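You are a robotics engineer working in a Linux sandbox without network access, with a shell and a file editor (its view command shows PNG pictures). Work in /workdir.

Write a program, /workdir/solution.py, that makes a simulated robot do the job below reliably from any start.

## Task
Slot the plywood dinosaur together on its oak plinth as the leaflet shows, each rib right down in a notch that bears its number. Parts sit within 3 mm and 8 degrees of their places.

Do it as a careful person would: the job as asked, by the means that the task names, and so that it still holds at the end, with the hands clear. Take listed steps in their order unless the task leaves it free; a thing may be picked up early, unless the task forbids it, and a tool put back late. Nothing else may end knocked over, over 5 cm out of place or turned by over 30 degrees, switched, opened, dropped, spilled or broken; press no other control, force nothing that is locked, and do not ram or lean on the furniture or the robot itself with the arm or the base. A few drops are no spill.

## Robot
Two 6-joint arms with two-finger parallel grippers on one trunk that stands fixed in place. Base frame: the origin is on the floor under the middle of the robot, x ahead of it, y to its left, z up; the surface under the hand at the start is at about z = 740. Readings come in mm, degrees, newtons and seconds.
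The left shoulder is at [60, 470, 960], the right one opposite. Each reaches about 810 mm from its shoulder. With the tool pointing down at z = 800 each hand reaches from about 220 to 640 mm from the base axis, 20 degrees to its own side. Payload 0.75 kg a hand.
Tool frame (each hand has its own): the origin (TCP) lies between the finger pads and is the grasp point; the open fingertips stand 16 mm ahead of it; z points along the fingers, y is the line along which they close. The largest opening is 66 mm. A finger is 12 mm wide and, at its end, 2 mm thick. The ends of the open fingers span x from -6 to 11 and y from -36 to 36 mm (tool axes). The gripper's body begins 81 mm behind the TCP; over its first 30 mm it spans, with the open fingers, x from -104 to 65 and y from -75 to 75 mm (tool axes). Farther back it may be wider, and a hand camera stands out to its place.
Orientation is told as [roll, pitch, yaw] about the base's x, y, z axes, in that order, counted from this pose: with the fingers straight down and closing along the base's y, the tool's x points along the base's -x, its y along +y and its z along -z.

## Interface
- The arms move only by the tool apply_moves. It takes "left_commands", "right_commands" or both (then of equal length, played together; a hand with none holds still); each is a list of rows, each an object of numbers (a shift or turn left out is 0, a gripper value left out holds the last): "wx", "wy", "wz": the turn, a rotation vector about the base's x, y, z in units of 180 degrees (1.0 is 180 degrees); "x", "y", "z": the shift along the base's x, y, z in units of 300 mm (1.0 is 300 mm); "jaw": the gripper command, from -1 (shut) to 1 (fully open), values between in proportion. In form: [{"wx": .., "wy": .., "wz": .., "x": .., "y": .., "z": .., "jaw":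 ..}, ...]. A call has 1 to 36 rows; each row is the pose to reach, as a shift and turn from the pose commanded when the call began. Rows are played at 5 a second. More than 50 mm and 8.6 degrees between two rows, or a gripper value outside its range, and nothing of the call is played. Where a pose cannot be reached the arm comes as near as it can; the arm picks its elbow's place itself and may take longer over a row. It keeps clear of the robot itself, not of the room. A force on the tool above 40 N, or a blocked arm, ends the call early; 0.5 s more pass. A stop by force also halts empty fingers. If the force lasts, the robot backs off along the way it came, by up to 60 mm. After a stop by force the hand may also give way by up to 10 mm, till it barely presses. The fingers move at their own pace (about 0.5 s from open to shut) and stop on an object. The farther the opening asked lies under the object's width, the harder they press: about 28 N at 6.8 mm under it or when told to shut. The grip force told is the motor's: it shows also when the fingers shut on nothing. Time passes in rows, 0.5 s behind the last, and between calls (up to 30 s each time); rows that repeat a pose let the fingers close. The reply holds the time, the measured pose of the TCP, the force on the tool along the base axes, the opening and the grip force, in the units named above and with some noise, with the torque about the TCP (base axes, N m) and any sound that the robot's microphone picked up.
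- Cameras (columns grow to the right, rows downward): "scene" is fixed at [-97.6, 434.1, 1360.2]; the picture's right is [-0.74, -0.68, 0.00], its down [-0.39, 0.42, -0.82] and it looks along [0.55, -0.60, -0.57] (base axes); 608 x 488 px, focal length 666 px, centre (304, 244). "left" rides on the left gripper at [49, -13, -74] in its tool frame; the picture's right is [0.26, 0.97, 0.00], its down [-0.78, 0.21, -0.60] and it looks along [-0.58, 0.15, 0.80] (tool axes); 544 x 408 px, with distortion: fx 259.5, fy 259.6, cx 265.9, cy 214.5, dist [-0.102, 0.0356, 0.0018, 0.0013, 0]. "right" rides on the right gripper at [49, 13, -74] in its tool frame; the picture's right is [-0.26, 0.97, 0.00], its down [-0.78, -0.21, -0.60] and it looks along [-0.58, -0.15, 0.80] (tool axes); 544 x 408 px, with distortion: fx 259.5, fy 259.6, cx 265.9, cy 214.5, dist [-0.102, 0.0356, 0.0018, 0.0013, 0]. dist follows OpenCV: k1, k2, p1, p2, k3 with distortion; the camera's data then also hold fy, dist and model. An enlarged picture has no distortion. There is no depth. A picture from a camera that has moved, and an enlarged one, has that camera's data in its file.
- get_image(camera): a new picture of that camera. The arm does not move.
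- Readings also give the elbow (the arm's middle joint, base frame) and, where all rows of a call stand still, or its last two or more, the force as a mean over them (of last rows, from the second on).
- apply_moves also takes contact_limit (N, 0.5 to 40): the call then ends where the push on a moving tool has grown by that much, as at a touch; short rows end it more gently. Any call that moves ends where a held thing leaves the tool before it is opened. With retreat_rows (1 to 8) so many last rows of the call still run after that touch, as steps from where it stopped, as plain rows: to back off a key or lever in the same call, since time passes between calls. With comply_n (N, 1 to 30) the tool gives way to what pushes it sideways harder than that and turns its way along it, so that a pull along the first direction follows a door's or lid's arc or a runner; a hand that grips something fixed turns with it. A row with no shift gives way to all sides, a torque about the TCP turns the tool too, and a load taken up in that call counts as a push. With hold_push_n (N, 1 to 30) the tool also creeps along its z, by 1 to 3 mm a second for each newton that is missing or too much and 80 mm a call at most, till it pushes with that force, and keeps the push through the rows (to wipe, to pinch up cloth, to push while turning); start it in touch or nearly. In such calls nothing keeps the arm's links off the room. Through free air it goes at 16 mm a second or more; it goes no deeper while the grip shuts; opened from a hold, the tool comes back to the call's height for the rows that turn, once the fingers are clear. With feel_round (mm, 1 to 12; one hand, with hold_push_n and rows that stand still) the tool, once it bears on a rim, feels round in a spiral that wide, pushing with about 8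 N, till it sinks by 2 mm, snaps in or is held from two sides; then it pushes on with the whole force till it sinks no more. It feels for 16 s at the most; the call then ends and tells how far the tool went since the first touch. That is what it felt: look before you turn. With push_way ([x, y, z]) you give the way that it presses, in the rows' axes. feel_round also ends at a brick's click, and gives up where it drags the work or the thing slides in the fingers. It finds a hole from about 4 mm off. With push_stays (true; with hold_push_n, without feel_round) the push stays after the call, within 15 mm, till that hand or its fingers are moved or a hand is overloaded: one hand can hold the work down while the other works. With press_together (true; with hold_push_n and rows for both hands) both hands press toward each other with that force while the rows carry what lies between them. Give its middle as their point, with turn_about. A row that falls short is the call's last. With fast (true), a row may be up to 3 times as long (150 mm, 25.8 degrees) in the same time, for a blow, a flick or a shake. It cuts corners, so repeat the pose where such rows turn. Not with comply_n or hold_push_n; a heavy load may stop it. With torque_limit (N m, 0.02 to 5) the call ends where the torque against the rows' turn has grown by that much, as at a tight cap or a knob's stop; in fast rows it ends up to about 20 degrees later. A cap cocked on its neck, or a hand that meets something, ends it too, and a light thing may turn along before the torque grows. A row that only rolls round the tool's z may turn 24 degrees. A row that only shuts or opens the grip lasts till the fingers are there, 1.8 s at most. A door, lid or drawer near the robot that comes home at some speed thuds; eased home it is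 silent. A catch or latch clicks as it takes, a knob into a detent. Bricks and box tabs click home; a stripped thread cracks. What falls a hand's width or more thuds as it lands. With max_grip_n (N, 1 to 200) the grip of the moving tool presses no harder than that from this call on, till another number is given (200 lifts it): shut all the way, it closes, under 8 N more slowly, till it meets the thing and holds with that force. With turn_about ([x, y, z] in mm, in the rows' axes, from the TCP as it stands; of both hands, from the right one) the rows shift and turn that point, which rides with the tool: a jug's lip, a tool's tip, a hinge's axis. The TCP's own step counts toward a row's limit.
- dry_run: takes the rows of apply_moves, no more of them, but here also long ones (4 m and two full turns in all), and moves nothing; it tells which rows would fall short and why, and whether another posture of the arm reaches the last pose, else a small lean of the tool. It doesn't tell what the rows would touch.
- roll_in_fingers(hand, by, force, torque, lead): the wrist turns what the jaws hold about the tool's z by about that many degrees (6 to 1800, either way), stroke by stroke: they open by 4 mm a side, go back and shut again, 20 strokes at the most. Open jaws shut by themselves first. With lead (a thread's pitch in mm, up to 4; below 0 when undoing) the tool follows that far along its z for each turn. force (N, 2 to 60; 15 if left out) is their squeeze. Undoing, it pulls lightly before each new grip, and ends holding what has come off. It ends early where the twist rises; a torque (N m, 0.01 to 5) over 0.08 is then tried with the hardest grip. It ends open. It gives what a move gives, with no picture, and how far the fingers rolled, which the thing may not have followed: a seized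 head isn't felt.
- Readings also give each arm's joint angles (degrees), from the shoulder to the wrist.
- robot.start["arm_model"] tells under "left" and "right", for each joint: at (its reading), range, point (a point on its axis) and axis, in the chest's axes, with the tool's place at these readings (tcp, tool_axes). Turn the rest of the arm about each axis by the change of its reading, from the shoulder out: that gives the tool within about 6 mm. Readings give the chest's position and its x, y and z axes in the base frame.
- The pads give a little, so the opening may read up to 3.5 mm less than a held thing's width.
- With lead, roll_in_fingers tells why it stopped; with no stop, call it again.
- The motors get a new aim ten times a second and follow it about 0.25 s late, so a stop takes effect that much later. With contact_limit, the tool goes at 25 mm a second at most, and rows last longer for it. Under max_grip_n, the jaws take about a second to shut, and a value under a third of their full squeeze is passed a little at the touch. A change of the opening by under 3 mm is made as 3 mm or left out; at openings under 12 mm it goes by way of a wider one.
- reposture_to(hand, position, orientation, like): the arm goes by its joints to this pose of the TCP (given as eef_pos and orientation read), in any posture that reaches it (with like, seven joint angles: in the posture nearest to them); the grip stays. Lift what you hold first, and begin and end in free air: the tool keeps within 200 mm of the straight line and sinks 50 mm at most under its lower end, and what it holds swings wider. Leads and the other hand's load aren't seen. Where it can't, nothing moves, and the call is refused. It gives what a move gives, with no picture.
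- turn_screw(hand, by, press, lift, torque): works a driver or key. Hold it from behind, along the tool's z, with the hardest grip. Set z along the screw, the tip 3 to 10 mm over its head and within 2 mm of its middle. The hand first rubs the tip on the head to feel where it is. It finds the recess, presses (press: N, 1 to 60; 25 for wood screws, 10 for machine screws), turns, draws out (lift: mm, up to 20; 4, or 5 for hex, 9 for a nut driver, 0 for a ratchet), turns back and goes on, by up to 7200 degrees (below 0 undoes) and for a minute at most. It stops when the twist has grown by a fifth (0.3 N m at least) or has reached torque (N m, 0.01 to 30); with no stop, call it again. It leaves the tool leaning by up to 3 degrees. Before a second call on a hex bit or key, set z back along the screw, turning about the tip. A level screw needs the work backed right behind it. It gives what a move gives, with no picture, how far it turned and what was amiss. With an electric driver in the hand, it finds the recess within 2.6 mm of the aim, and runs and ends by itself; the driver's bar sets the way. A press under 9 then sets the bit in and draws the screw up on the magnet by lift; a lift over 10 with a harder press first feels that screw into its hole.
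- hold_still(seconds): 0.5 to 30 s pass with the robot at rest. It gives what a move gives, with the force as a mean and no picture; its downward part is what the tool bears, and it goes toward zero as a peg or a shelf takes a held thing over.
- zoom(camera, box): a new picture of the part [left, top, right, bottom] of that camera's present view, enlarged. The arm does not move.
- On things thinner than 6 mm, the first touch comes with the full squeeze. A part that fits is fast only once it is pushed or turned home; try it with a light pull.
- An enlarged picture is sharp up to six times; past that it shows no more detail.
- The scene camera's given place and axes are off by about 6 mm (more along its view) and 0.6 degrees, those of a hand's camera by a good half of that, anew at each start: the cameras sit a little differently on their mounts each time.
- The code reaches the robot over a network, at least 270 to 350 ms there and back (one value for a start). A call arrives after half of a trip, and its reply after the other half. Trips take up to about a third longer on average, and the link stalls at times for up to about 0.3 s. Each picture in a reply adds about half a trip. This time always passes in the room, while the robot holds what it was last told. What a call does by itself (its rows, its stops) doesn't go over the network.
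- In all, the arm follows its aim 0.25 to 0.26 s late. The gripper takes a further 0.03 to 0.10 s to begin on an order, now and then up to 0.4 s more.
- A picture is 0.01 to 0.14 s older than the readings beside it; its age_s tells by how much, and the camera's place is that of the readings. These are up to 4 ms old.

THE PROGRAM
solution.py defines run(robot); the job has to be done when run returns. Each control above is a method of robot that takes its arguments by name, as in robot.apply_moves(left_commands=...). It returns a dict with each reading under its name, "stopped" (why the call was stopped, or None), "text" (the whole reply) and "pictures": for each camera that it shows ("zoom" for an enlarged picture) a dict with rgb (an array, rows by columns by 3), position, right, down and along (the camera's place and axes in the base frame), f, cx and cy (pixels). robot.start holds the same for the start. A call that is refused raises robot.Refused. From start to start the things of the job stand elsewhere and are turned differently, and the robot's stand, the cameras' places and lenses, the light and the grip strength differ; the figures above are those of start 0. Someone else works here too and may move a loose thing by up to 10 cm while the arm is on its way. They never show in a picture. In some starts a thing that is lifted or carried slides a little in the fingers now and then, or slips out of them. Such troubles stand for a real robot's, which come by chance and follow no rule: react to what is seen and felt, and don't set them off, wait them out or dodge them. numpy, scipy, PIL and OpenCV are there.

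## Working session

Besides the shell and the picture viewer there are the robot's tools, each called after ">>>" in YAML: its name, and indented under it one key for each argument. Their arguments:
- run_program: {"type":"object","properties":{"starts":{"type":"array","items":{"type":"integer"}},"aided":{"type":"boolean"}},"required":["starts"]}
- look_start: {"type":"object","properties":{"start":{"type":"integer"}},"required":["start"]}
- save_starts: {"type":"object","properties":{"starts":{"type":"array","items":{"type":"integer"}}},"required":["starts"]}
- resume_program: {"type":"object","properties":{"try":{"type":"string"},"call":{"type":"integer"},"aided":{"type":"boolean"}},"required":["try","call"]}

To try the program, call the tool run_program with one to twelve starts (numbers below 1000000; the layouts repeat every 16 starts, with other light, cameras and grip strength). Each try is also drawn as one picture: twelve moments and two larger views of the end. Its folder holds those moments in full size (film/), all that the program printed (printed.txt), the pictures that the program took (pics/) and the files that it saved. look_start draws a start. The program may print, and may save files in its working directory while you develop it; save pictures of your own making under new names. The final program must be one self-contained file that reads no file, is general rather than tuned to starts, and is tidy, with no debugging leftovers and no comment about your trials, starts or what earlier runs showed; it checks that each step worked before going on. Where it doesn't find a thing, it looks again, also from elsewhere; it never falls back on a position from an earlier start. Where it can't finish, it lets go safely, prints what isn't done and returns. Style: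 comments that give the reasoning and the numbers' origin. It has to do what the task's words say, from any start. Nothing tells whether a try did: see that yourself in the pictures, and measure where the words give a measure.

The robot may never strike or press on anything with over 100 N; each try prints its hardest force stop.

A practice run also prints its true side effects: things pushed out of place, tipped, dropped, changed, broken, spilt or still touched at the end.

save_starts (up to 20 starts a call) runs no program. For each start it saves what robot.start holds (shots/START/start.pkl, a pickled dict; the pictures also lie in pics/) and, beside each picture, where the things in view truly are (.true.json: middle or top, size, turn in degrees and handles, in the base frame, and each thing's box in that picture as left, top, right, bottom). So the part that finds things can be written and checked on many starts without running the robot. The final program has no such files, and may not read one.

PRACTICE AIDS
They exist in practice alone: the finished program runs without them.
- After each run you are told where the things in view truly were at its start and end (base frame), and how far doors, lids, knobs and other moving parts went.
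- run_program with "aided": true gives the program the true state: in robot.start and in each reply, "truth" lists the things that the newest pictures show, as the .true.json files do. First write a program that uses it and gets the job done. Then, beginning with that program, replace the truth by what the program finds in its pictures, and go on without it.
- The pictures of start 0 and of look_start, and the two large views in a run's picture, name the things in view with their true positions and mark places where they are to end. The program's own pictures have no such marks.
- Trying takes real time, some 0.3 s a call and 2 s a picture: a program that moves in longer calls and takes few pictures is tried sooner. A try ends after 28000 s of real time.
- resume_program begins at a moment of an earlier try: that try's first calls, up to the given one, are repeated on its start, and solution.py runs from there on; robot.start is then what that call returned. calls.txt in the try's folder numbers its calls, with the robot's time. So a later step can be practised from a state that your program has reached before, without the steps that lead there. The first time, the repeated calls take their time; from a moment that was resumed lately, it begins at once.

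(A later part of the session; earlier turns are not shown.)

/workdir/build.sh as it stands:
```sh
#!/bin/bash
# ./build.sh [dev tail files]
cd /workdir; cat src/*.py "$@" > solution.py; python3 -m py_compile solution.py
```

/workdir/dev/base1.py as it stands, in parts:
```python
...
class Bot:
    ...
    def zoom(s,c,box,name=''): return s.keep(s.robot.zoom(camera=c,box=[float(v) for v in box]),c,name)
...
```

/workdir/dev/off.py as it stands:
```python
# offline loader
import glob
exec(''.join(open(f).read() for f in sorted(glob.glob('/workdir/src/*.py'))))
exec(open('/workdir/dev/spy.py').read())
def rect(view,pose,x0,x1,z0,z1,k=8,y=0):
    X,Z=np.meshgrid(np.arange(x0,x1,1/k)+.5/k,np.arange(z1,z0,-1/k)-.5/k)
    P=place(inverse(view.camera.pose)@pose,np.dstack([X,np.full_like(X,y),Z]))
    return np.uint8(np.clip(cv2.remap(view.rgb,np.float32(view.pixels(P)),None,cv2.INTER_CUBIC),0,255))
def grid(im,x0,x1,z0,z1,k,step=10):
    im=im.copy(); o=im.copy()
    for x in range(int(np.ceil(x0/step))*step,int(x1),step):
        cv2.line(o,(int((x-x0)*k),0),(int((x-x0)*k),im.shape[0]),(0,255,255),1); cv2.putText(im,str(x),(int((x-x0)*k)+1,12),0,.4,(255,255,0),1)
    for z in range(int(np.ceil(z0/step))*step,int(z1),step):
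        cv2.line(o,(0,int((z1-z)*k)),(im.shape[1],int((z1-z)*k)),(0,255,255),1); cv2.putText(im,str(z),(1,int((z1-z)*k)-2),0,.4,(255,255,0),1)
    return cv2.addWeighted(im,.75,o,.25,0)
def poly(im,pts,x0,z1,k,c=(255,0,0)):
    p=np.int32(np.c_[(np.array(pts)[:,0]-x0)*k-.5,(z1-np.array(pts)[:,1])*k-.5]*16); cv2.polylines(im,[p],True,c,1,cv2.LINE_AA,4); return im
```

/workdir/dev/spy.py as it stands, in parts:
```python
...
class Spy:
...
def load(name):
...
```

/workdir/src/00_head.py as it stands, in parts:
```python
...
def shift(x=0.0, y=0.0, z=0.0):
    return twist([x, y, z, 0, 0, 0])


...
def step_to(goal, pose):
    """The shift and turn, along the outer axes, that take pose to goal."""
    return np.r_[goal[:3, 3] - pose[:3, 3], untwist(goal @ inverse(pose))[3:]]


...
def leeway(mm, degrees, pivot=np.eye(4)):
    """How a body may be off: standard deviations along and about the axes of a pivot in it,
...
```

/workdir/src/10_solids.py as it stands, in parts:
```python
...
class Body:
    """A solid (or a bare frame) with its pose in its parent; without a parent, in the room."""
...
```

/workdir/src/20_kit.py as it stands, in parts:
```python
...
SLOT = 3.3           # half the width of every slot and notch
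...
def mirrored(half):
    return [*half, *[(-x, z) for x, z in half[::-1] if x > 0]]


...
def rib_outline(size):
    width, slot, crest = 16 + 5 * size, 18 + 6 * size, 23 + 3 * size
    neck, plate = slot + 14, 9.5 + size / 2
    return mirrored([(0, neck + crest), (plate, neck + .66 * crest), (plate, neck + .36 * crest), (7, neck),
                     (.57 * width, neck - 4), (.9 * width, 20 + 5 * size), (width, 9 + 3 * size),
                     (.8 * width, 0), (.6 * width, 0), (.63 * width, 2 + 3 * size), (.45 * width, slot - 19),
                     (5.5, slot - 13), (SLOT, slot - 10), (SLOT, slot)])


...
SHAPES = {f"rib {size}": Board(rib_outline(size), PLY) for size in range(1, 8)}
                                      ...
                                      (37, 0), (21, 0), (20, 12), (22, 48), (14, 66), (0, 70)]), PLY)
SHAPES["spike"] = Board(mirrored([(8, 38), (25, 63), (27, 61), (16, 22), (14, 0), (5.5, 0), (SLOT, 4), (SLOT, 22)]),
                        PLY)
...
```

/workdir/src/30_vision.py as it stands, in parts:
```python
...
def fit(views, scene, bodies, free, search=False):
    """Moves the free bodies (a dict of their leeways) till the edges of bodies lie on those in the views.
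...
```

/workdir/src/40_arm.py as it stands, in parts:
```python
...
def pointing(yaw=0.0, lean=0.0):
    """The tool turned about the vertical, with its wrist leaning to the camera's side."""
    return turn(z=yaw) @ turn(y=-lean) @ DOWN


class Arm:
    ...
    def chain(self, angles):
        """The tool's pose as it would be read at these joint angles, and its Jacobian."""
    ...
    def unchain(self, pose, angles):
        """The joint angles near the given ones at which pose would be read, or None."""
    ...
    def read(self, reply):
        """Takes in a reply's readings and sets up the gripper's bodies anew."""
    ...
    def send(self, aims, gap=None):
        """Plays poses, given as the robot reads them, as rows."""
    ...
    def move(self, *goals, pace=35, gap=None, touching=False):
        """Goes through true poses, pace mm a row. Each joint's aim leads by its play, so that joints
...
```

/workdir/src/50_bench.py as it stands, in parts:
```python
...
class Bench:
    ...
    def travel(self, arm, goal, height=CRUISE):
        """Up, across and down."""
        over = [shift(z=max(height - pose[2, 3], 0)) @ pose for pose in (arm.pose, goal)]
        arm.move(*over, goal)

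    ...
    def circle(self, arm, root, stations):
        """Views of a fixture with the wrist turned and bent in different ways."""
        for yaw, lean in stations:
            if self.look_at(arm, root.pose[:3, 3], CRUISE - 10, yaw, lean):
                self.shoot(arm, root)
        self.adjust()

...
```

```bash
cd /workdir; cat > dev/t4.py <<'EOF'
def run(robot):
    global SPY
    SPY=robot=Spy(robot); t=_tm.time()
    b=load('/workdir/runs/009_start0/bench.pkl'); L,R=b.left,b.right
    for a in (L,R): a.read(robot.start)
    r=robot.zoom(camera='right',box=[0,0,544,408]); print(r.keys(),r['text'])
    log=[]
    def rec(tag):
        qc=R.unchain(R.aim,R.angles); J=R.chain(R.angles)[1]; r=SPY.last
        tau=J.T@np.r_[np.array(r['right_force'])/1000,r['right_ft_torque']]
        log.append((tag,r['t'],qc,R.angles,R.aim,R.reading,tau))
    b.travel(R,shift(410,-140,920)@pointing(0,20)); rec('in')
    R.move(shift(410,-140,890)@pointing(0,20),pace=10); rec('dn')
    print(SPY.last['text'])
    for k in range(10): R.send([R.aim]); rec('still')
    for k in range(10): R.send([shift(z=-3)@R.aim]); rec('z-3')
    for k in range(5): R.send([shift(z=-3)@R.aim]*3); rec('z-3r')
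    R.move(shift(410,-140,900)@pointing(0,20),pace=10); rec('up')
    for j,st in enumerate((.1,.35,.25,.12,.15,.12)):
        q=R.unchain(R.aim,R.angles)
        for s in [1]*7+[-1]*9+[1]*5:
            q=q+np.eye(6)[j]*np.radians(st*s); R.send([R.chain(q)[0]]); rec('j%d'%j)
    for k in range(6):
        R.read(robot.hold_still(seconds=20)); rec('hold')
    _pk.dump(log,open('log.pkl','wb'))
EOF
./build.sh dev/spy.py dev/t4.py
```

```text
(no output)
```

>>> resume_program:
  try: "runs/009_start0"
  call: 41

```text
start 0: the program ran to its end; ended at 416 s after 161 calls; force stops 0; side effects: none; picture: runs/011_start0/film.png
truly, at the start (base frame, mm): oak plinth middle [410.0, -139.0, 751.0], turned 90.0 degrees; leg frame middle [535.0, 155.0, 796.0], turned 0.0 degrees; leg frame middle [535.0, -495.0, 796.0], turned 0.0 degrees; dinosaur backbone middle [515.0, -179.0, 785.0], turned -90.0 degrees; size one rib middle [325.0, 155.0, 778.0], turned 0.0 degrees; size two rib middle [295.0, -495.0, 783.0], turned 0.0 degrees; size three rib middle [415.0, 155.0, 787.0], turned 0.0 degrees; size four rib middle [385.0, -495.0, 792.0], turned 0.0 degrees; size five rib middle [385.0, 155.0, 796.0], turned 0.0 degrees; size six rib middle [505.0, -495.0, 801.0], turned 0.0 degrees; size seven rib middle [475.0, 155.0, 805.0], turned 0.0 degrees; size seven rib middle [445.0, -495.0, 805.0], turned 0.0 degrees; size six rib middle [505.0, 155.0, 801.0], turned 0.0 degrees; size five rib middle [475.0, -495.0, 796.0], turned 0.0 degrees; size four rib middle [445.0, 155.0, 792.0], turned 0.0 degrees; size three rib middle [415.0, -495.0, 787.0], turned 0.0 degrees
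truly, at the end (base frame, mm): oak plinth middle [410.0, -139.0, 751.0], turned 90.0 degrees; leg frame middle [535.0, 155.0, 796.0], turned 0.0 degrees; leg frame middle [535.0, -495.0, 796.0], turned 0.0 degrees; dinosaur backbone middle [515.0, -179.0, 785.0], turned -90.0 degrees; size one rib middle [325.0, 155.0, 778.0], turned 0.0 degrees; size two rib middle [295.0, -495.0, 783.0], turned 0.0 degrees; size three rib middle [415.0, 155.0, 787.0], turned 0.0 degrees; size four rib middle [385.0, -495.0, 792.0], turned 0.0 degrees; size five rib middle [385.0, 155.0, 796.0], turned 0.0 degrees; size six rib middle [505.0, -495.0, 801.0], turned 0.0 degrees; size seven rib middle [475.0, 155.0, 805.0], turned 0.0 degrees; size seven rib middle [445.0, -495.0, 805.0], turned 0.0 degrees; size six rib middle [505.0, 155.0, 801.0], turned 0.0 degrees; size five rib middle [475.0, -495.0, 796.0], turned 0.0 degrees; size four rib middle [445.0, 155.0, 792.0], turned 0.0 degrees; size three rib middle [415.0, -495.0, 787.0], turned 0.0 degrees
dict_keys(['stopped', 'text', '0.93 times; it has an f, cx and cy of its own', 'pictures']) 0.93 times; it has an f, cx and cy of its own
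t: 128.2
left_eef_pos: [335.6, 247.6, 1010.7]
left_orientation: [0.0, -46.1, -84.4]
left_force: [3.8, -2.1, -0.3]
left_ft_torque: [0.06, -0.12, 0.08]
left_finger_gap: 65.9
left_gripper_force: 0.1
left_joint angles: [16.9, -11.8, 0.0, 124.7, 51.4, 58.4, -92.4]
left_elbow: [57.2, 470.9, 1266.0]
right_eef_pos: [406.7, -147.1, 888.6]
right_orientation: [-0.2, -19.4, -0.8]
right_force: [0.7, 0.2, 2.7]
right_ft_torque: [-0.13, 0.03, -0.02]
right_finger_gap: 65.9
right_gripper_force: 0.0
right_joint angles: [49.2, 21.2, 0.0, 96.8, -19.2, 51.0, 60.7]
right_elbow: [166.8, -345.8, 1218.1]
right joints allow a turn about the tool's z of: [110.0, -230.0]
chest position: [0.1, -0.0, 960.0]
chest axes: [[1.0, 0.0, 0.0], [0.0, 1.0, 0.0], [0.0, 0.0, 1.0]]
```

```bash
cd /workdir; cat > /tmp/a.py <<'EOF'
exec(open('/workdir/dev/off.py').read())
log=_pk.load(open('runs/011_start0/log.pkl','rb'))
import matplotlib; matplotlib.use('Agg'); import matplotlib.pyplot as plt
np.set_printoptions(formatter={'float':lambda v:'%5.2f'%v})
for a,(tag,t,qc,q,A,M,tau) in zip(log,log[1:]):
    if tag[0]!='j': print('%5s %5.1f'%(tag,t),'dq',np.degrees(q-a[3]),'e',np.degrees(qc-q),'xyz',step_to(A,M)[:3])
fig,ax=plt.subplots(3,6,figsize=(20,10))
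for j in range(6):
    S=[l for l in log if l[0]=='j%d'%j]; ax[0,j].plot([np.degrees(l[2][j]) for l in S],[np.degrees(l[3][j]) for l in S],'.-'); ax[0,j].grid()
    ax[1,j].plot([np.degrees(l[2][j]-l[3][j]) for l in log],'.-'); ax[1,j].grid()
    ax[2,j].plot([np.degrees(l[2][j]-l[3][j]) for l in log],[l[6][j] for l in log],'.'); ax[2,j].grid()
plt.tight_layout(); plt.savefig('/tmp/m.png',dpi=80)
EOF
python3 /tmp/a.py
```

```text
Traceback (most recent call last):
  File "/tmp/a.py", line 3, in <module>
    import matplotlib; matplotlib.use('Agg'); import matplotlib.pyplot as plt
    ^^^^^^^^^^^^^^^^^
ModuleNotFoundError: No module named 'matplotlib'
```

View /tmp/m.png

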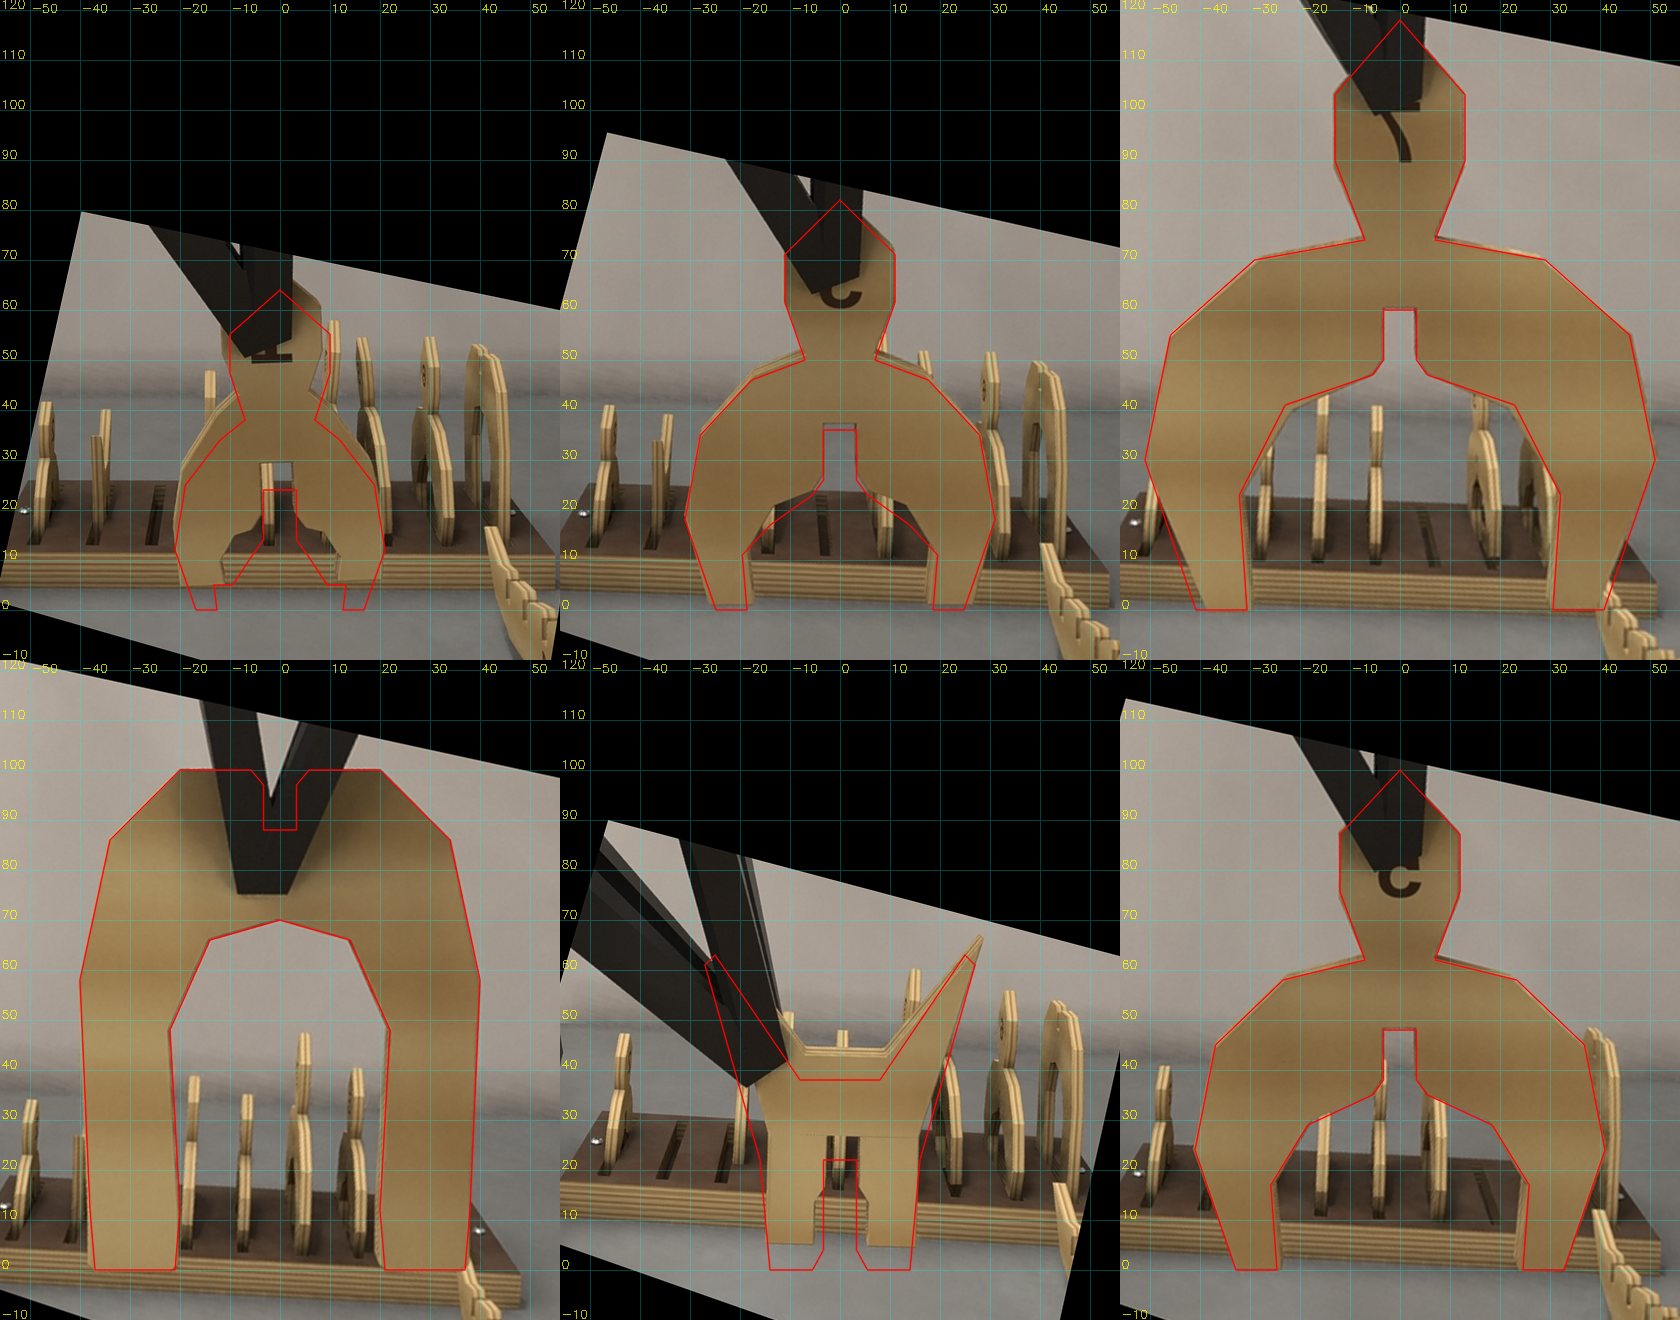

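```bash
cd /workdir; cat >> dev/off.py <<'EOF'
def plot(x,y,w=270,h=260,lines=True,title=''):
    x=np.array(x,float);y=np.array(y,float); im=np.full((h,w,3),255,np.uint8)
    P=np.int32(np.c_[(x-x.min())/(np.ptp(x)+1e-9)*(w-20)+10,h-20-(y-y.min())/(np.ptp(y)+1e-9)*(h-45)])
    if lines: cv2.polylines(im,[P],False,(200,120,0),1,cv2.LINE_AA)
    for p in P: cv2.circle(im,tuple(map(int,p)),2,(0,0,200),-1)
    cv2.putText(im,'%s y %.2f..%.2f'%(title,y.min(),y.max()),(2,12),0,.42,(0,0,0)); cv2.putText(im,'x %.2f..%.2f'%(x.min(),x.max()),(2,h-4),0,.42,(0,0,0)); cv2.rectangle(im,(0,0),(w-1,h-1),(0,0,0))
    return im
EOF
cat > /tmp/a.py <<'EOF'
exec(open('/workdir/dev/off.py').read())
log=_pk.load(open('runs/011_start0/log.pkl','rb'))
np.set_printoptions(formatter={'float':lambda v:'%5.2f'%v})
for a,(tag,t,qc,q,A,M,tau) in zip(log,log[1:]):
    if tag[0]!='j': print('%5s %5.1f'%(tag,t),'dq',np.degrees(q-a[3]),'e',np.degrees(qc-q),'xyz',step_to(A,M)[:3])
cols=[]
for j in range(6):
    S=[l for l in log if l[0]=='j%d'%j]; e=[np.degrees(l[2][j]-l[3][j]) for l in log]
    cols.append(np.vstack([plot([np.degrees(l[2][j]) for l in S],[np.degrees(l[3][j]) for l in S],title='q(cmd)'),plot(range(len(e)),e,title='e'),plot(e,[l[6][j] for l in log],lines=False,title='tau(e)')]))
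cv2.imwrite('/tmp/m.png',np.hstack(cols))
EOF
python3 /tmp/a.py
```

```text
   dn 128.2 dq [-0.26  1.57  2.93 -0.65 -4.65  1.78] e [-0.03  1.48 -0.58 -0.34  0.21  0.86] xyz [ 1.43 -0.21 -8.96]
still 129.3 dq [-0.04  0.02  0.02  0.11 -0.01 -0.10] e [ 0.02  1.45 -0.60 -0.44  0.22  0.95] xyz [ 1.53 -0.01 -8.56]
still 130.3 dq [ 0.05  0.11 -0.02 -0.10  0.02  0.13] e [-0.03  1.35 -0.57 -0.35  0.20  0.82] xyz [ 1.63 -0.11 -7.86]
still 131.4 dq [-0.01 -0.01  0.08 -0.02 -0.07  0.02] e [-0.03  1.36 -0.65 -0.33  0.27  0.80] xyz [ 1.73  0.09 -7.56]
still 132.4 dq [-0.03 -0.03  0.10 -0.01 -0.07 -0.01] e [ 0.01  1.39 -0.75 -0.32  0.34  0.81] xyz [ 1.73  0.49 -7.36]
still 133.5 dq [-0.02  0.05 -0.03  0.07  0.09 -0.16] e [ 0.03  1.34 -0.72 -0.39  0.25  0.97] xyz [ 1.83  0.69 -7.06]
still 134.5 dq [ 0.01 -0.01  0.08 -0.02 -0.06  0.04] e [ 0.02  1.35 -0.79 -0.37  0.31  0.93] xyz [ 2.03  0.79 -6.76]
still 135.6 dq [ 0.00 -0.01  0.05 -0.01 -0.04  0.02] e [ 0.02  1.36 -0.85 -0.36  0.35  0.90] xyz [ 2.13  0.89 -6.56]
still 136.7 dq [-0.01  0.01  0.03 -0.01 -0.04  0.01] e [ 0.03  1.35 -0.88 -0.35  0.39  0.90] xyz [ 2.13  0.99 -6.36]
still 137.7 dq [ 0.00  0.08 -0.06 -0.07  0.07  0.05] e [ 0.03  1.27 -0.82 -0.28  0.32  0.85] xyz [ 1.93  1.09 -6.06]
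still 138.7 dq [-0.03  0.02 -0.01  0.12  0.03 -0.10] e [ 0.06  1.25 -0.80 -0.40  0.29  0.95] xyz [ 2.03  1.19 -5.86]
  z-3 139.8 dq [ 0.02  0.02  0.10 -0.05 -0.50  0.27] e [ 0.03  1.51 -0.71 -0.48  0.34  0.88] xyz [ 1.63  0.09 -8.46]
  z-3 140.9 dq [-0.05  0.24  0.17 -0.10 -0.40  0.13] e [ 0.08  1.54 -0.68 -0.51  0.29  0.96] xyz [ 1.33  0.29 -8.86]
  z-3 142.0 dq [ 0.02  0.33  0.10 -0.12 -0.40  0.21] e [ 0.06  1.50 -0.59 -0.52  0.25  0.96] xyz [ 1.23 -0.11 -8.96]
  z-3 143.0 dq [ 0.01  0.20  0.33 -0.16 -0.50  0.25] e [ 0.04  1.59 -0.74 -0.50  0.30  0.93] xyz [ 1.63  0.19 -8.96]
  z-3 144.1 dq [-0.07  0.22  0.32 -0.08 -0.62  0.13] e [ 0.11  1.65 -0.87 -0.56  0.47  1.01] xyz [ 1.53  0.49 -8.86]
  z-3 145.1 dq [-0.01  0.35  0.26 -0.18 -0.58  0.27] e [ 0.12  1.59 -0.96 -0.51  0.61  0.96] xyz [ 1.53  0.59 -8.06]
  z-3 146.1 dq [ 0.05  0.32  0.05 -0.19 -0.24  0.26] e [ 0.07  1.57 -0.84 -0.47  0.42  0.91] xyz [ 1.53  0.39 -8.46]
  z-3 147.2 dq [-0.02  0.32  0.20 -0.16 -0.49  0.22] e [ 0.09  1.55 -0.87 -0.46  0.48  0.91] xyz [ 1.43  0.49 -8.16]
  z-3 148.2 dq [-0.03  0.34  0.07 -0.13 -0.40  0.16] e [ 0.12  1.51 -0.79 -0.48  0.45  0.97] xyz [ 1.03  0.39 -8.26]
  z-3 149.2 dq [-0.00  0.24  0.08 -0.11 -0.31  0.16] e [ 0.12  1.58 -0.73 -0.53  0.33  1.04] xyz [ 0.93  0.29 -9.06]
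 z-3r 150.7 dq [-0.05  0.24  0.43 -0.22 -0.64  0.28] e [ 0.17  1.65 -1.01 -0.47  0.54  0.99] xyz [ 1.23  1.19 -8.36]
 z-3r 152.1 dq [ 0.03  0.46  0.02 -0.17 -0.21  0.27] e [ 0.14  1.51 -0.89 -0.45  0.33  0.95] xyz [ 1.33  1.29 -7.76]
 z-3r 153.5 dq [-0.00  0.38 -0.03 -0.06 -0.42  0.13] e [ 0.14  1.46 -0.73 -0.55  0.32  1.05] xyz [ 0.93  0.49 -8.06]
 z-3r 154.9 dq [-0.02  0.20  0.28 -0.25 -0.56  0.37] e [ 0.17  1.58 -0.88 -0.47  0.46  0.92] xyz [ 0.83  0.79 -8.46]
 z-3r 156.4 dq [ 0.04  0.27  0.20 -0.20 -0.40  0.40] e [ 0.13  1.63 -0.96 -0.43  0.44  0.75] xyz [ 1.23  0.89 -8.56]
   up 158.8 dq [-0.03 -4.34 -3.77  3.25  8.21 -4.13] e [ 0.37 -0.80 -1.53 -0.51  0.77  0.60] xyz [ 3.87  6.35 14.92]
 hold 311.7 dq [ 0.07 -0.04  0.27 -0.06 -0.01  0.07] e [ 0.11  0.80 -1.45 -0.01  0.76  0.12] xyz [ 2.85  3.92  0.80]
 hold 332.6 dq [-0.03 -0.06  0.06  0.07 -0.09 -0.07] e [ 0.14  0.86 -1.51 -0.08  0.85  0.19] xyz [ 2.85  3.92  0.60]
 hold 353.4 dq [ 0.03 -0.04  0.05 -0.12 -0.05  0.11] e [ 0.10  0.91 -1.56  0.04  0.90  0.09] xyz [ 2.85  3.92  0.40]
 hold 374.2 dq [-0.01  0.00 -0.03  0.01  0.02 -0.02] e [ 0.11  0.90 -1.53  0.03  0.88  0.11] xyz [ 2.75  3.92  0.30]
 hold 395.1 dq [-0.02  0.05 -0.07  0.01  0.02 -0.03] e [ 0.14  0.86 -1.46  0.02  0.86  0.14] xyz [ 2.45  3.82  0.30]
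 hold 415.9 dq [ 0.00 -0.01 -0.01  0.00  0.02 -0.01] e [ 0.14  0.87 -1.45  0.02  0.84  0.15] xyz [ 2.45  3.82  0.20]
```

View /tmp/m.png

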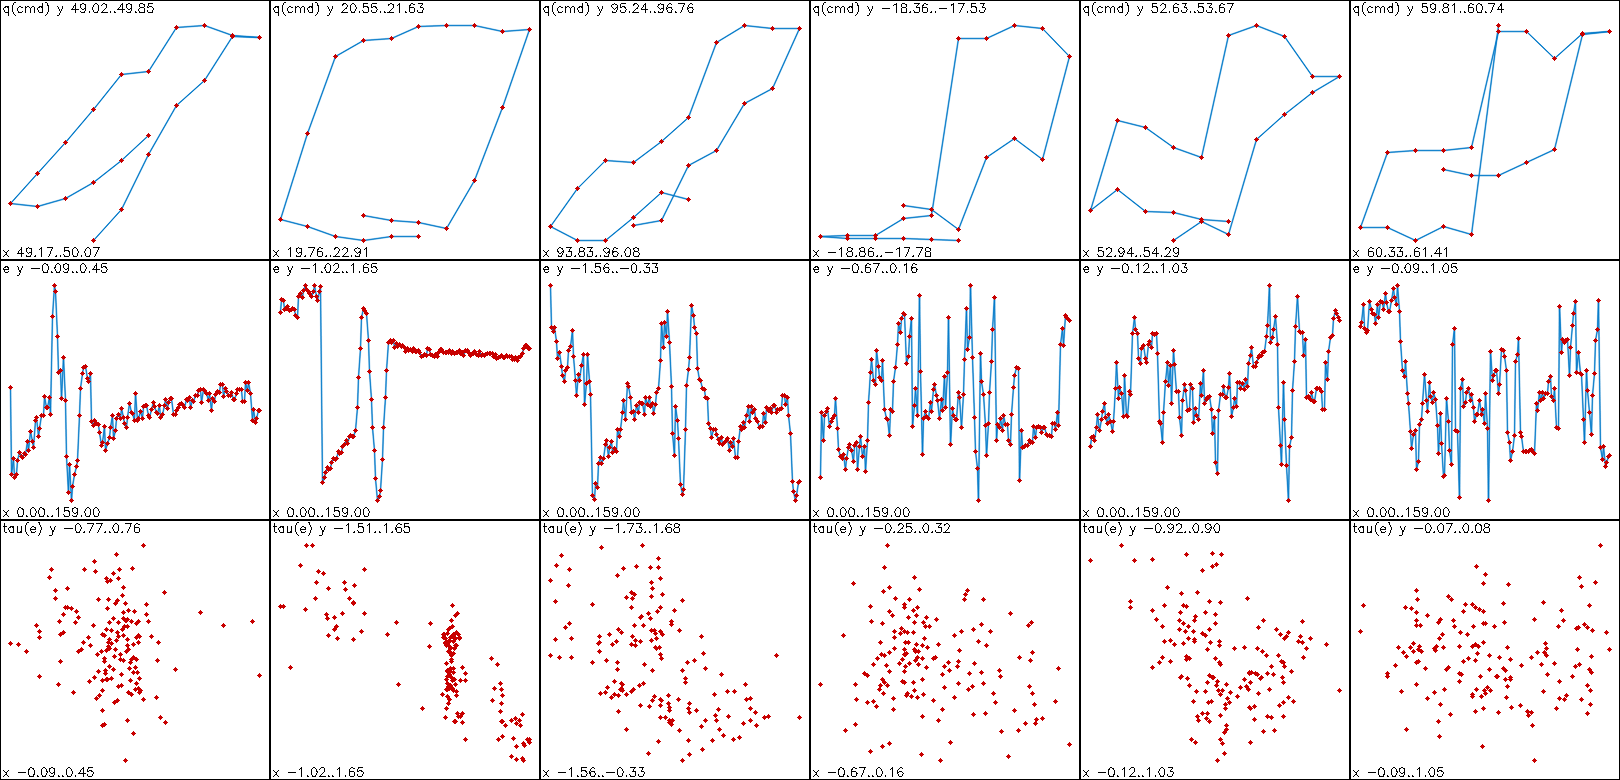

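```bash
cd /workdir; cat > /tmp/a.py <<'EOF'
exec(open('/workdir/dev/off.py').read())
log=_pk.load(open('runs/011_start0/log.pkl','rb'))
np.set_printoptions(formatter={'float':lambda v:'%5.2f'%v})
for a,(tag,t,qc,q,A,M,tau) in zip(log,log[1:]):
    s=step_to(A,M); tip=s[:3]+np.cross(s[3:],[0,0,-90]); d=step_to(M,a[5]); da=step_to(A,a[4])
    if tag in('dn','z-3','z-3r'): print('%5s'%tag,s[:3],np.degrees(s[3:]),'tip',tip)
    if tag in('j3','j5'): print('%5s'%tag,'aim',da[:3],np.degrees(da[3:]),'got',d[:3],np.degrees(d[3:]))
EOF
python3 /tmp/a.py
```

```text
   dn [ 1.43 -0.21 -8.96] [-0.77  0.46 -0.73] tip [ 0.71 -1.42 -8.96]
  z-3 [ 1.63  0.09 -8.46] [-0.87  0.36 -0.67] tip [ 1.07 -1.27 -8.46]
  z-3 [ 1.33  0.29 -8.86] [-0.87  0.36 -0.67] tip [ 0.77 -1.07 -8.86]
  z-3 [ 1.23 -0.11 -8.96] [-0.87  0.36 -0.67] tip [ 0.67 -1.47 -8.96]
  z-3 [ 1.63  0.19 -8.96] [-0.87  0.36 -0.67] tip [ 1.07 -1.17 -8.96]
  z-3 [ 1.53  0.49 -8.86] [-0.96  0.36 -0.70] tip [ 0.96 -1.02 -8.86]
  z-3 [ 1.53  0.59 -8.06] [-0.96  0.36 -0.70] tip [ 0.96 -0.92 -8.06]
  z-3 [ 1.53  0.39 -8.46] [-0.87  0.36 -0.67] tip [ 0.97 -0.97 -8.46]
  z-3 [ 1.43  0.49 -8.16] [-0.87  0.36 -0.67] tip [ 0.87 -0.87 -8.16]
  z-3 [ 1.03  0.39 -8.26] [-0.87  0.36 -0.67] tip [ 0.47 -0.97 -8.26]
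  z-3 [ 0.93  0.29 -9.06] [-0.87  0.36 -0.67] tip [ 0.37 -1.07 -9.06]
 z-3r [ 1.23  1.19 -8.36] [-0.87  0.36 -0.67] tip [ 0.67 -0.17 -8.36]
 z-3r [ 1.33  1.29 -7.76] [-0.68  0.26 -0.60] tip [ 0.93  0.22 -7.76]
 z-3r [ 0.93  0.49 -8.06] [-0.77  0.26 -0.63] tip [ 0.53 -0.72 -8.06]
 z-3r [ 0.83  0.79 -8.46] [-0.87  0.36 -0.57] tip [ 0.27 -0.57 -8.46]
 z-3r [ 1.23  0.89 -8.56] [-0.87  0.36 -0.47] tip [ 0.66 -0.47 -8.56]
   j3 aim [-0.27  0.17 -0.10] [ 0.07  0.08 -0.05] got [ 0.00 -0.20 -0.20] [ 0.00  0.00  0.00]
   j3 aim [-0.27  0.17 -0.09] [ 0.07  0.08 -0.05] got [-0.20 -0.10 -0.20] [ 0.00  0.00  0.00]
   j3 aim [-0.27  0.17 -0.09] [ 0.07  0.08 -0.05] got [-0.10 -0.30 -0.30] [-0.09  0.00 -0.03]
   j3 aim [-0.27  0.17 -0.09] [ 0.07  0.08 -0.05] got [-1.10  0.00 -0.50] [ 0.29  0.20 -0.40]
   j3 aim [-0.27  0.17 -0.09] [ 0.07  0.08 -0.05] got [-0.30 -0.30 -0.50] [ 0.00  0.10 -0.10]
   j3 aim [-0.27  0.17 -0.09] [ 0.07  0.08 -0.05] got [-0.10 -0.10 -0.50] [-0.09  0.00 -0.03]
   j3 aim [-0.27  0.17 -0.09] [ 0.07  0.08 -0.05] got [-1.00  0.40 -0.60] [ 0.20  0.30 -0.14]
   j3 aim [ 0.27 -0.17  0.09] [-0.07 -0.08  0.05] got [-0.20 -0.10 -0.20] [ 0.00  0.10 -0.00]
   j3 aim [ 0.27 -0.17  0.09] [-0.07 -0.08  0.05] got [ 0.00 -0.10 -0.10] [-0.09  0.00  0.37]
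   j3 aim [ 0.27 -0.17  0.09] [-0.07 -0.08  0.05] got [-0.10 -0.10 -0.20] [-0.09  0.00  0.07]
   j3 aim [ 0.27 -0.17  0.09] [-0.07 -0.08  0.05] got [-0.20 -0.30 -0.30] [ 0.00  0.00  0.10]
   j3 aim [ 0.27 -0.17  0.09] [-0.07 -0.08  0.05] got [ 1.60 -1.00  0.70] [-0.20 -0.50 -0.16]
   j3 aim [ 0.27 -0.17  0.09] [-0.07 -0.08  0.05] got [-0.10 -0.10 -0.20] [ 0.00  0.00  0.00]
   j3 aim [ 0.27 -0.17  0.10] [-0.07 -0.08  0.05] got [-0.10  0.00 -0.10] [-0.09  0.00 -0.03]
   j3 aim [ 0.27 -0.17  0.10] [-0.07 -0.08  0.05] got [ 0.00  0.00  0.00] [ 0.00  0.00  0.00]
   j3 aim [ 0.27 -0.17  0.10] [-0.07 -0.08  0.05] got [ 0.00 -0.10 -0.10] [ 0.00  0.00  0.00]
   j3 aim [-0.27  0.17 -0.10] [ 0.07  0.08 -0.05] got [ 0.00 -0.10 -0.10] [ 0.00  0.00  0.00]
   j3 aim [-0.27  0.17 -0.10] [ 0.07  0.08 -0.05] got [ 0.00 -0.10  0.00] [ 0.00  0.00  0.00]
   j3 aim [-0.27  0.17 -0.10] [ 0.07  0.08 -0.05] got [ 0.10  0.10 -0.10] [ 0.00  0.00  0.00]
   j3 aim [-0.27  0.17 -0.09] [ 0.07  0.08 -0.05] got [-0.10 -0.10  0.00] [ 0.00  0.00  0.00]
   j3 aim [-0.27  0.17 -0.09] [ 0.07  0.08 -0.05] got [ 0.00  0.10 -0.10] [ 0.00  0.00  0.00]
   j5 aim [ 0.00 -0.00  0.00] [ 0.04 -0.00 -0.11] got [-0.40 -0.70 -0.30] [-0.09  0.10 -0.33]
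   j5 aim [ 0.00 -0.00  0.00] [ 0.04 -0.00 -0.11] got [ 0.10 -0.10  0.10] [ 0.00  0.00  0.00]
   j5 aim [ 0.00 -0.00  0.00] [ 0.04 -0.00 -0.11] got [ 0.00  0.00  0.00] [ 0.00  0.00  0.00]
   j5 aim [ 0.00 -0.00  0.00] [ 0.04 -0.00 -0.11] got [ 0.00  0.00  0.00] [-0.09  0.00 -0.03]
   j5 aim [ 0.00 -0.00  0.00] [ 0.04 -0.00 -0.11] got [ 0.00  0.00  0.00] [ 0.09 -0.00 -0.07]
   j5 aim [ 0.00 -0.00  0.00] [ 0.04 -0.00 -0.11] got [-0.20 -0.60 -0.10] [-0.09  0.10 -0.53]
   j5 aim [ 0.00 -0.00  0.00] [ 0.04 -0.00 -0.11] got [-0.10  0.00  0.00] [ 0.00  0.00  0.00]
   j5 aim [-0.00  0.00 -0.00] [-0.04  0.00  0.11] got [ 0.00  0.00  0.10] [ 0.00  0.00  0.00]
   j5 aim [-0.00  0.00 -0.00] [-0.04  0.00  0.11] got [ 0.00  0.00  0.00] [-0.00 -0.00  0.10]
   j5 aim [-0.00  0.00 -0.00] [-0.04  0.00  0.11] got [ 0.00  0.10  0.00] [ 0.00  0.00 -0.10]
   j5 aim [-0.00  0.00 -0.00] [-0.04  0.00  0.11] got [ 0.00  0.00  0.00] [ 0.00  0.00  0.00]
   j5 aim [-0.00  0.00 -0.00] [-0.04  0.00  0.11] got [ 0.00  0.00  0.00] [-0.10  0.00  0.47]
   j5 aim [-0.00  0.00 -0.00] [-0.04  0.00  0.11] got [ 0.10  0.00  0.00] [ 0.00  0.00  0.00]
   j5 aim [-0.00  0.00 -0.00] [-0.04  0.00  0.11] got [ 0.00  0.00  0.00] [ 0.00  0.00  0.00]
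   j5 aim [-0.00  0.00 -0.00] [-0.04  0.00  0.11] got [ 0.00  0.00  0.10] [ 0.00  0.00  0.00]
   j5 aim [-0.00  0.00 -0.00] [-0.04  0.00  0.11] got [ 0.00  0.10  0.00] [-0.19  0.00  0.34]
   j5 aim [ 0.00 -0.00  0.00] [ 0.04 -0.00 -0.11] got [ 0.00  0.00  0.00] [ 0.00  0.00  0.00]
   j5 aim [ 0.00 -0.00  0.00] [ 0.04 -0.00 -0.11] got [ 0.50  0.30  0.10] [ 0.19 -0.10  0.06]
   j5 aim [ 0.00 -0.00  0.00] [ 0.04 -0.00 -0.11] got [ 0.00 -0.10 -0.10] [-0.09  0.00 -0.03]
   j5 aim [ 0.00 -0.00  0.00] [ 0.04 -0.00 -0.11] got [-0.10  0.00 -0.20] [ 0.09 -0.00  0.03]
   j5 aim [ 0.00 -0.00  0.00] [ 0.04 -0.00 -0.11] got [ 0.30 -0.50 -0.20] [ 0.09 -0.20 -0.67]
```

```bash
cd /workdir; python3 - <<'EOF'
import re
s=open('src/20_kit.py').read()
s=s.replace("""(.8 * width, 0), (.6 * width, 0), (.63 * width, 2 + 3 * size), (.45 * width, slot - 19),
                     (5.5, slot - 13),""","""(.8 * width + 1, 0), (.8 * width - 8, 0), (.63 * width, 2 + 3 * size), (.45 * width, slot - 15),
                     (5.8, slot - 13),""")
s=s.replace("mirrored([(8, 38), (25, 63), (27, 61), (16, 22), (14, 0), (5.5, 0), (SLOT, 4), (SLOT, 22)])","mirrored([(8, 38), (28, 62), (15, 22), (15, 0), (5.3, 0), (5.3, 9), (SLOT, 12), (SLOT, 22)])")
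open('src/20_kit.py','w').write(s)
EOF
cat > /tmp/a.py <<'EOF'
exec(open('/workdir/dev/off.py').read()); DRAW=False
o=load('/workdir/runs/010_start0/out.pkl')
ims=[]; poses={}
for n in ['rib 1','rib 2','rib 3','rib 4','rib 5','rib 6','rib 7','spike','leg frame']:
    v1,v2,P,H=o[n]; b=Body(SHAPES[n],P@shift(z=5.5 if n in('rib 1','rib 2','spike') else 0),name=n)
    v1.grippers=[]
    for k in range(2): fit([v1],[b],[b],{b:leeway((2,.1,2),(.1,1.5,.1),shift(z=30))},k==0)
    poses[n]=b.pose
    w=b.solid.box[1,0]+4; h=b.solid.box[1,1]+4
    if n in ('rib 1','rib 2','spike','rib 4','rib 7'):
        im=grid(rect(v1,b.pose,-8,54,-4,76,9,3),-8,54,-4,76,9,5); ims.append(poly(im,SHAPES[n].outline,-8,76,9))
_pk.dump(poses,open('/tmp/poses.pkl','wb'))
ims.append(ims[0]*0)
cv2.imwrite('/tmp/m.png',np.vstack([np.hstack(ims[:3]),np.hstack(ims[3:])])[...,::-1])
EOF
python3 /tmp/a.py
```

```text
  fit1@0 S | rib 1 d=[ 0.3 -0.  -0.9] [ 0.  -2.1  0. ] sup 0.27/99 0.0s
  fit2@0 | rib 1 d=[ 0.1 -0.  -0. ] [-0.  -0.2  0. ] sup 0.28/99 0.0s
  fit3@0 S | rib 2 d=[ 0.3 -0.  -0.2] [-0. -2. -0.] sup 0.33/113 0.0s
  fit4@0 | rib 2 d=[ 0.1 -0.   0. ] [-0.  -0.2 -0. ] sup 0.34/113 0.0s
  fit5@0 S | rib 3 d=[ 0.4 -0.   0.9] [-0.  -0.3  0. ] sup 0.39/132 0.0s
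  fit6@0 | rib 3 d=[ 0. -0.  0.] [-0. -0.  0.] sup 0.39/132 0.0s
  fit7@0 S | rib 4 d=[ 1.7 -0.   1.9] [ 0.  -1.1  0. ] sup 0.44/142 0.0s
  fit8@0 | rib 4 d=[ 0. -0.  0.] [-0. -0.  0.] sup 0.44/142 0.0s
  fit9@0 S | rib 5 d=[ 0.  0. -0.] [0. 0. 0.] sup 0.48/154 0.0s
  fit10@0 | rib 5 d=[-0.  0. -0.] [0. 0. 0.] sup 0.48/154 0.0s
  fit11@0 S | rib 6 d=[-0.1  0.   0.1] [-0.   0.1  0. ] sup 0.48/161 0.0s
  fit12@0 | rib 6 d=[-0.  0.  0.] [-0.  0.  0.] sup 0.47/161 0.0s
  fit13@0 S | rib 7 d=[0. 0. 0.] [-0. -0. -0.] sup 0.44/185 0.0s
  fit14@0 | rib 7 d=[-0.  0.  0.] [-0.  0. -0.] sup 0.44/185 0.0s
  fit15@0 S | spike d=[ 0.3  0.  -0.6] [0.  0.8 0. ] sup 0.34/132 0.0s
  fit16@0 | spike d=[-0.  0.  0.] [0. 0. 0.] sup 0.35/132 0.0s
  fit17@0 S | leg frame d=[-0.  0.  0.] [-0.  0.  0.] sup 0.67/196 0.0s
  fit18@0 | leg frame d=[-0.  0. -0.] [-0.  0.  0.] sup 0.67/196 0.0s
```

View /tmp/m.png

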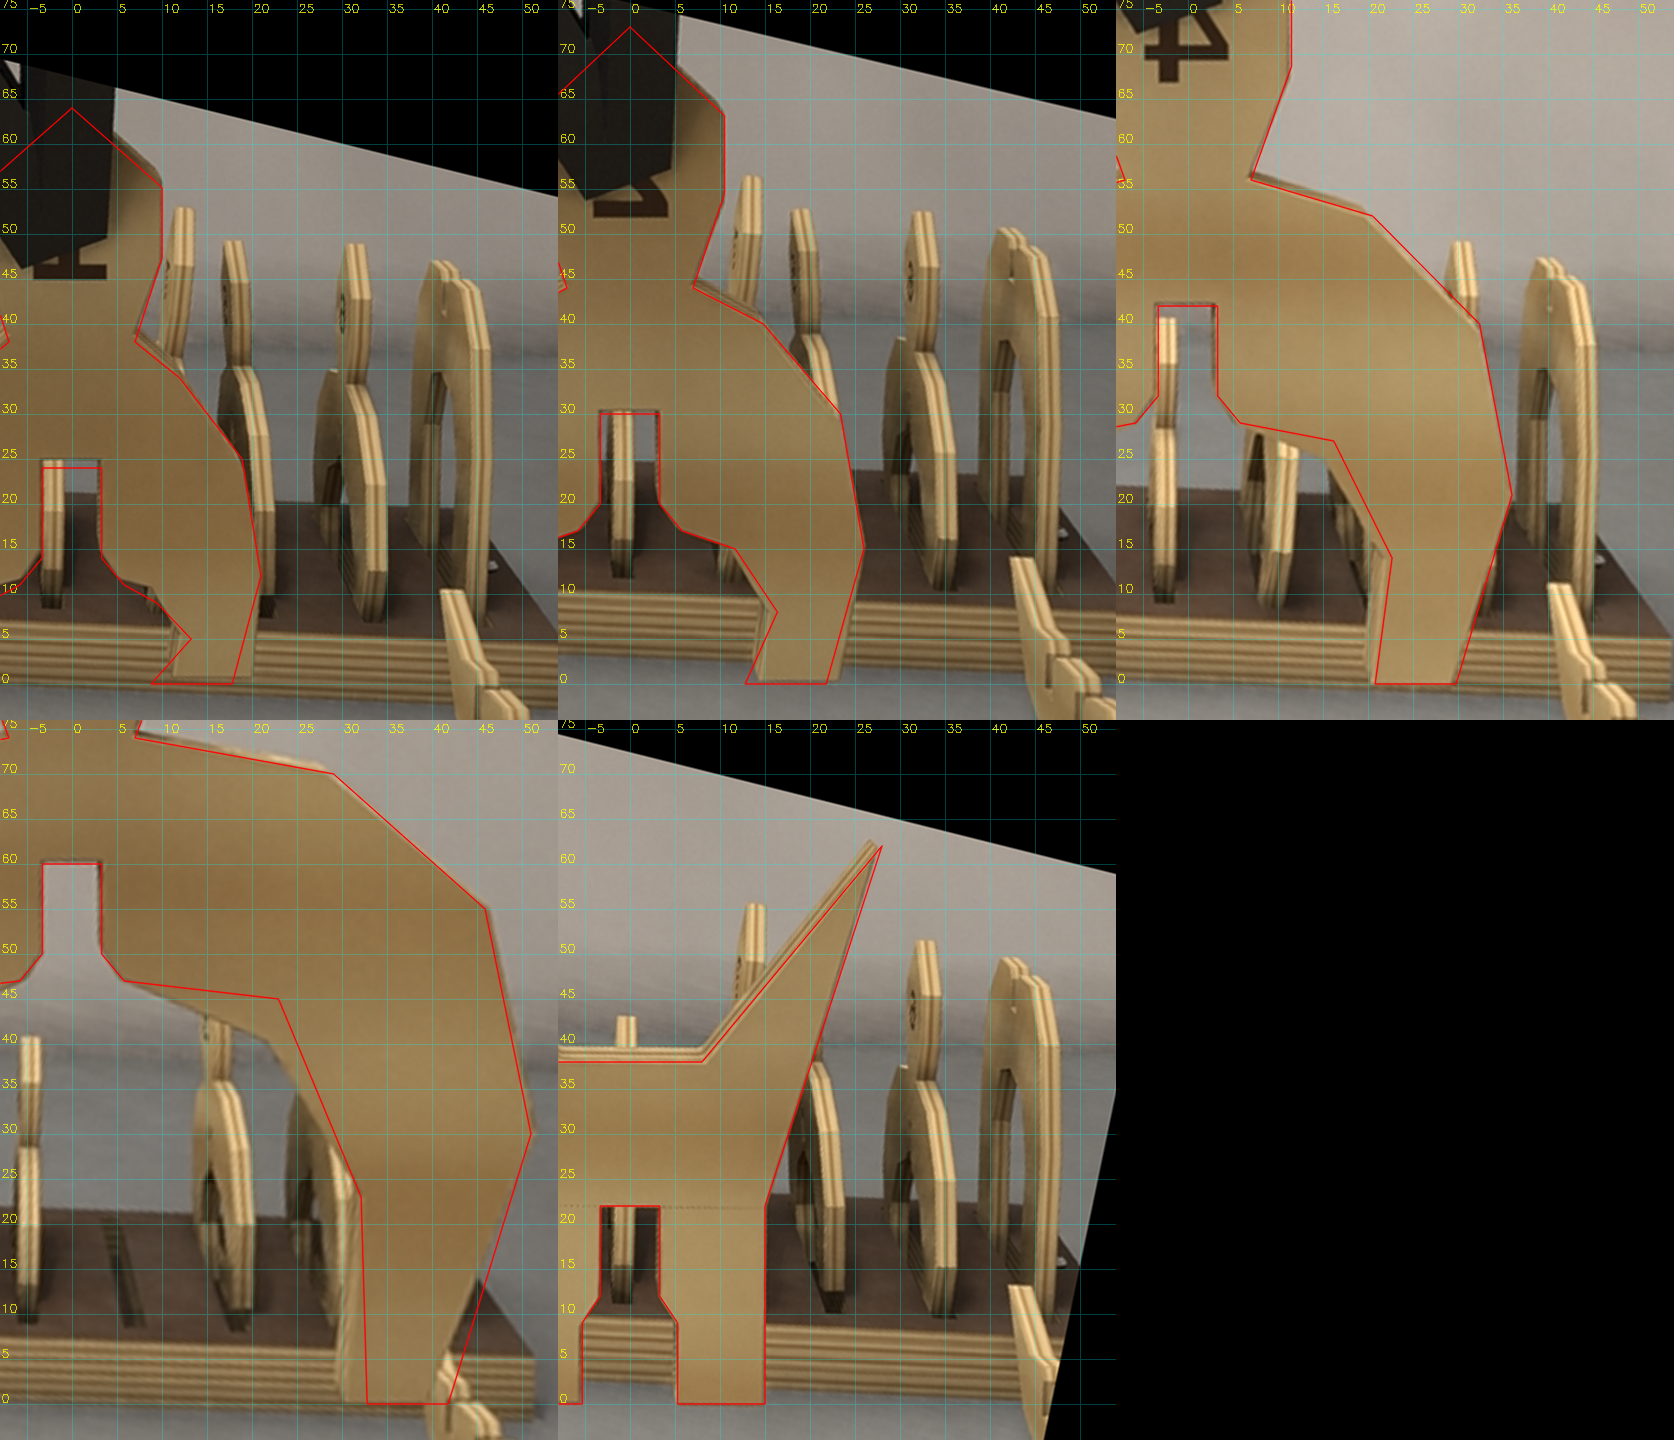

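```bash
cd /workdir; cat > /tmp/a.py <<'EOF'
exec(open('/workdir/dev/off.py').read()); DRAW=False
o=load('/workdir/runs/010_start0/out.pkl'); poses=_pk.load(open('/tmp/poses.pkl','rb'))
ims=[]
for n in ['rib 1','rib 2','rib 3','rib 4','rib 6','rib 7']:
    v1=o[n][0]; P=poses[n]@shift(z={'rib 1':.7,'rib 2':.2,'rib 4':.2,'rib 7':.2}.get(n,0))@np.diag([-1,1,1,1])
    im=rect(v1,P,-4,42,-2,52,12,3); im=np.uint8(np.clip((im-60.)*1.8,0,255))
    ims.append(grid(im,-4,42,-2,52,12,5))
cv2.imwrite('/tmp/m.png',np.vstack([np.hstack(ims[:3]),np.hstack(ims[3:])])[...,::-1])
EOF
python3 /tmp/a.py
```

```text
(no output)
```

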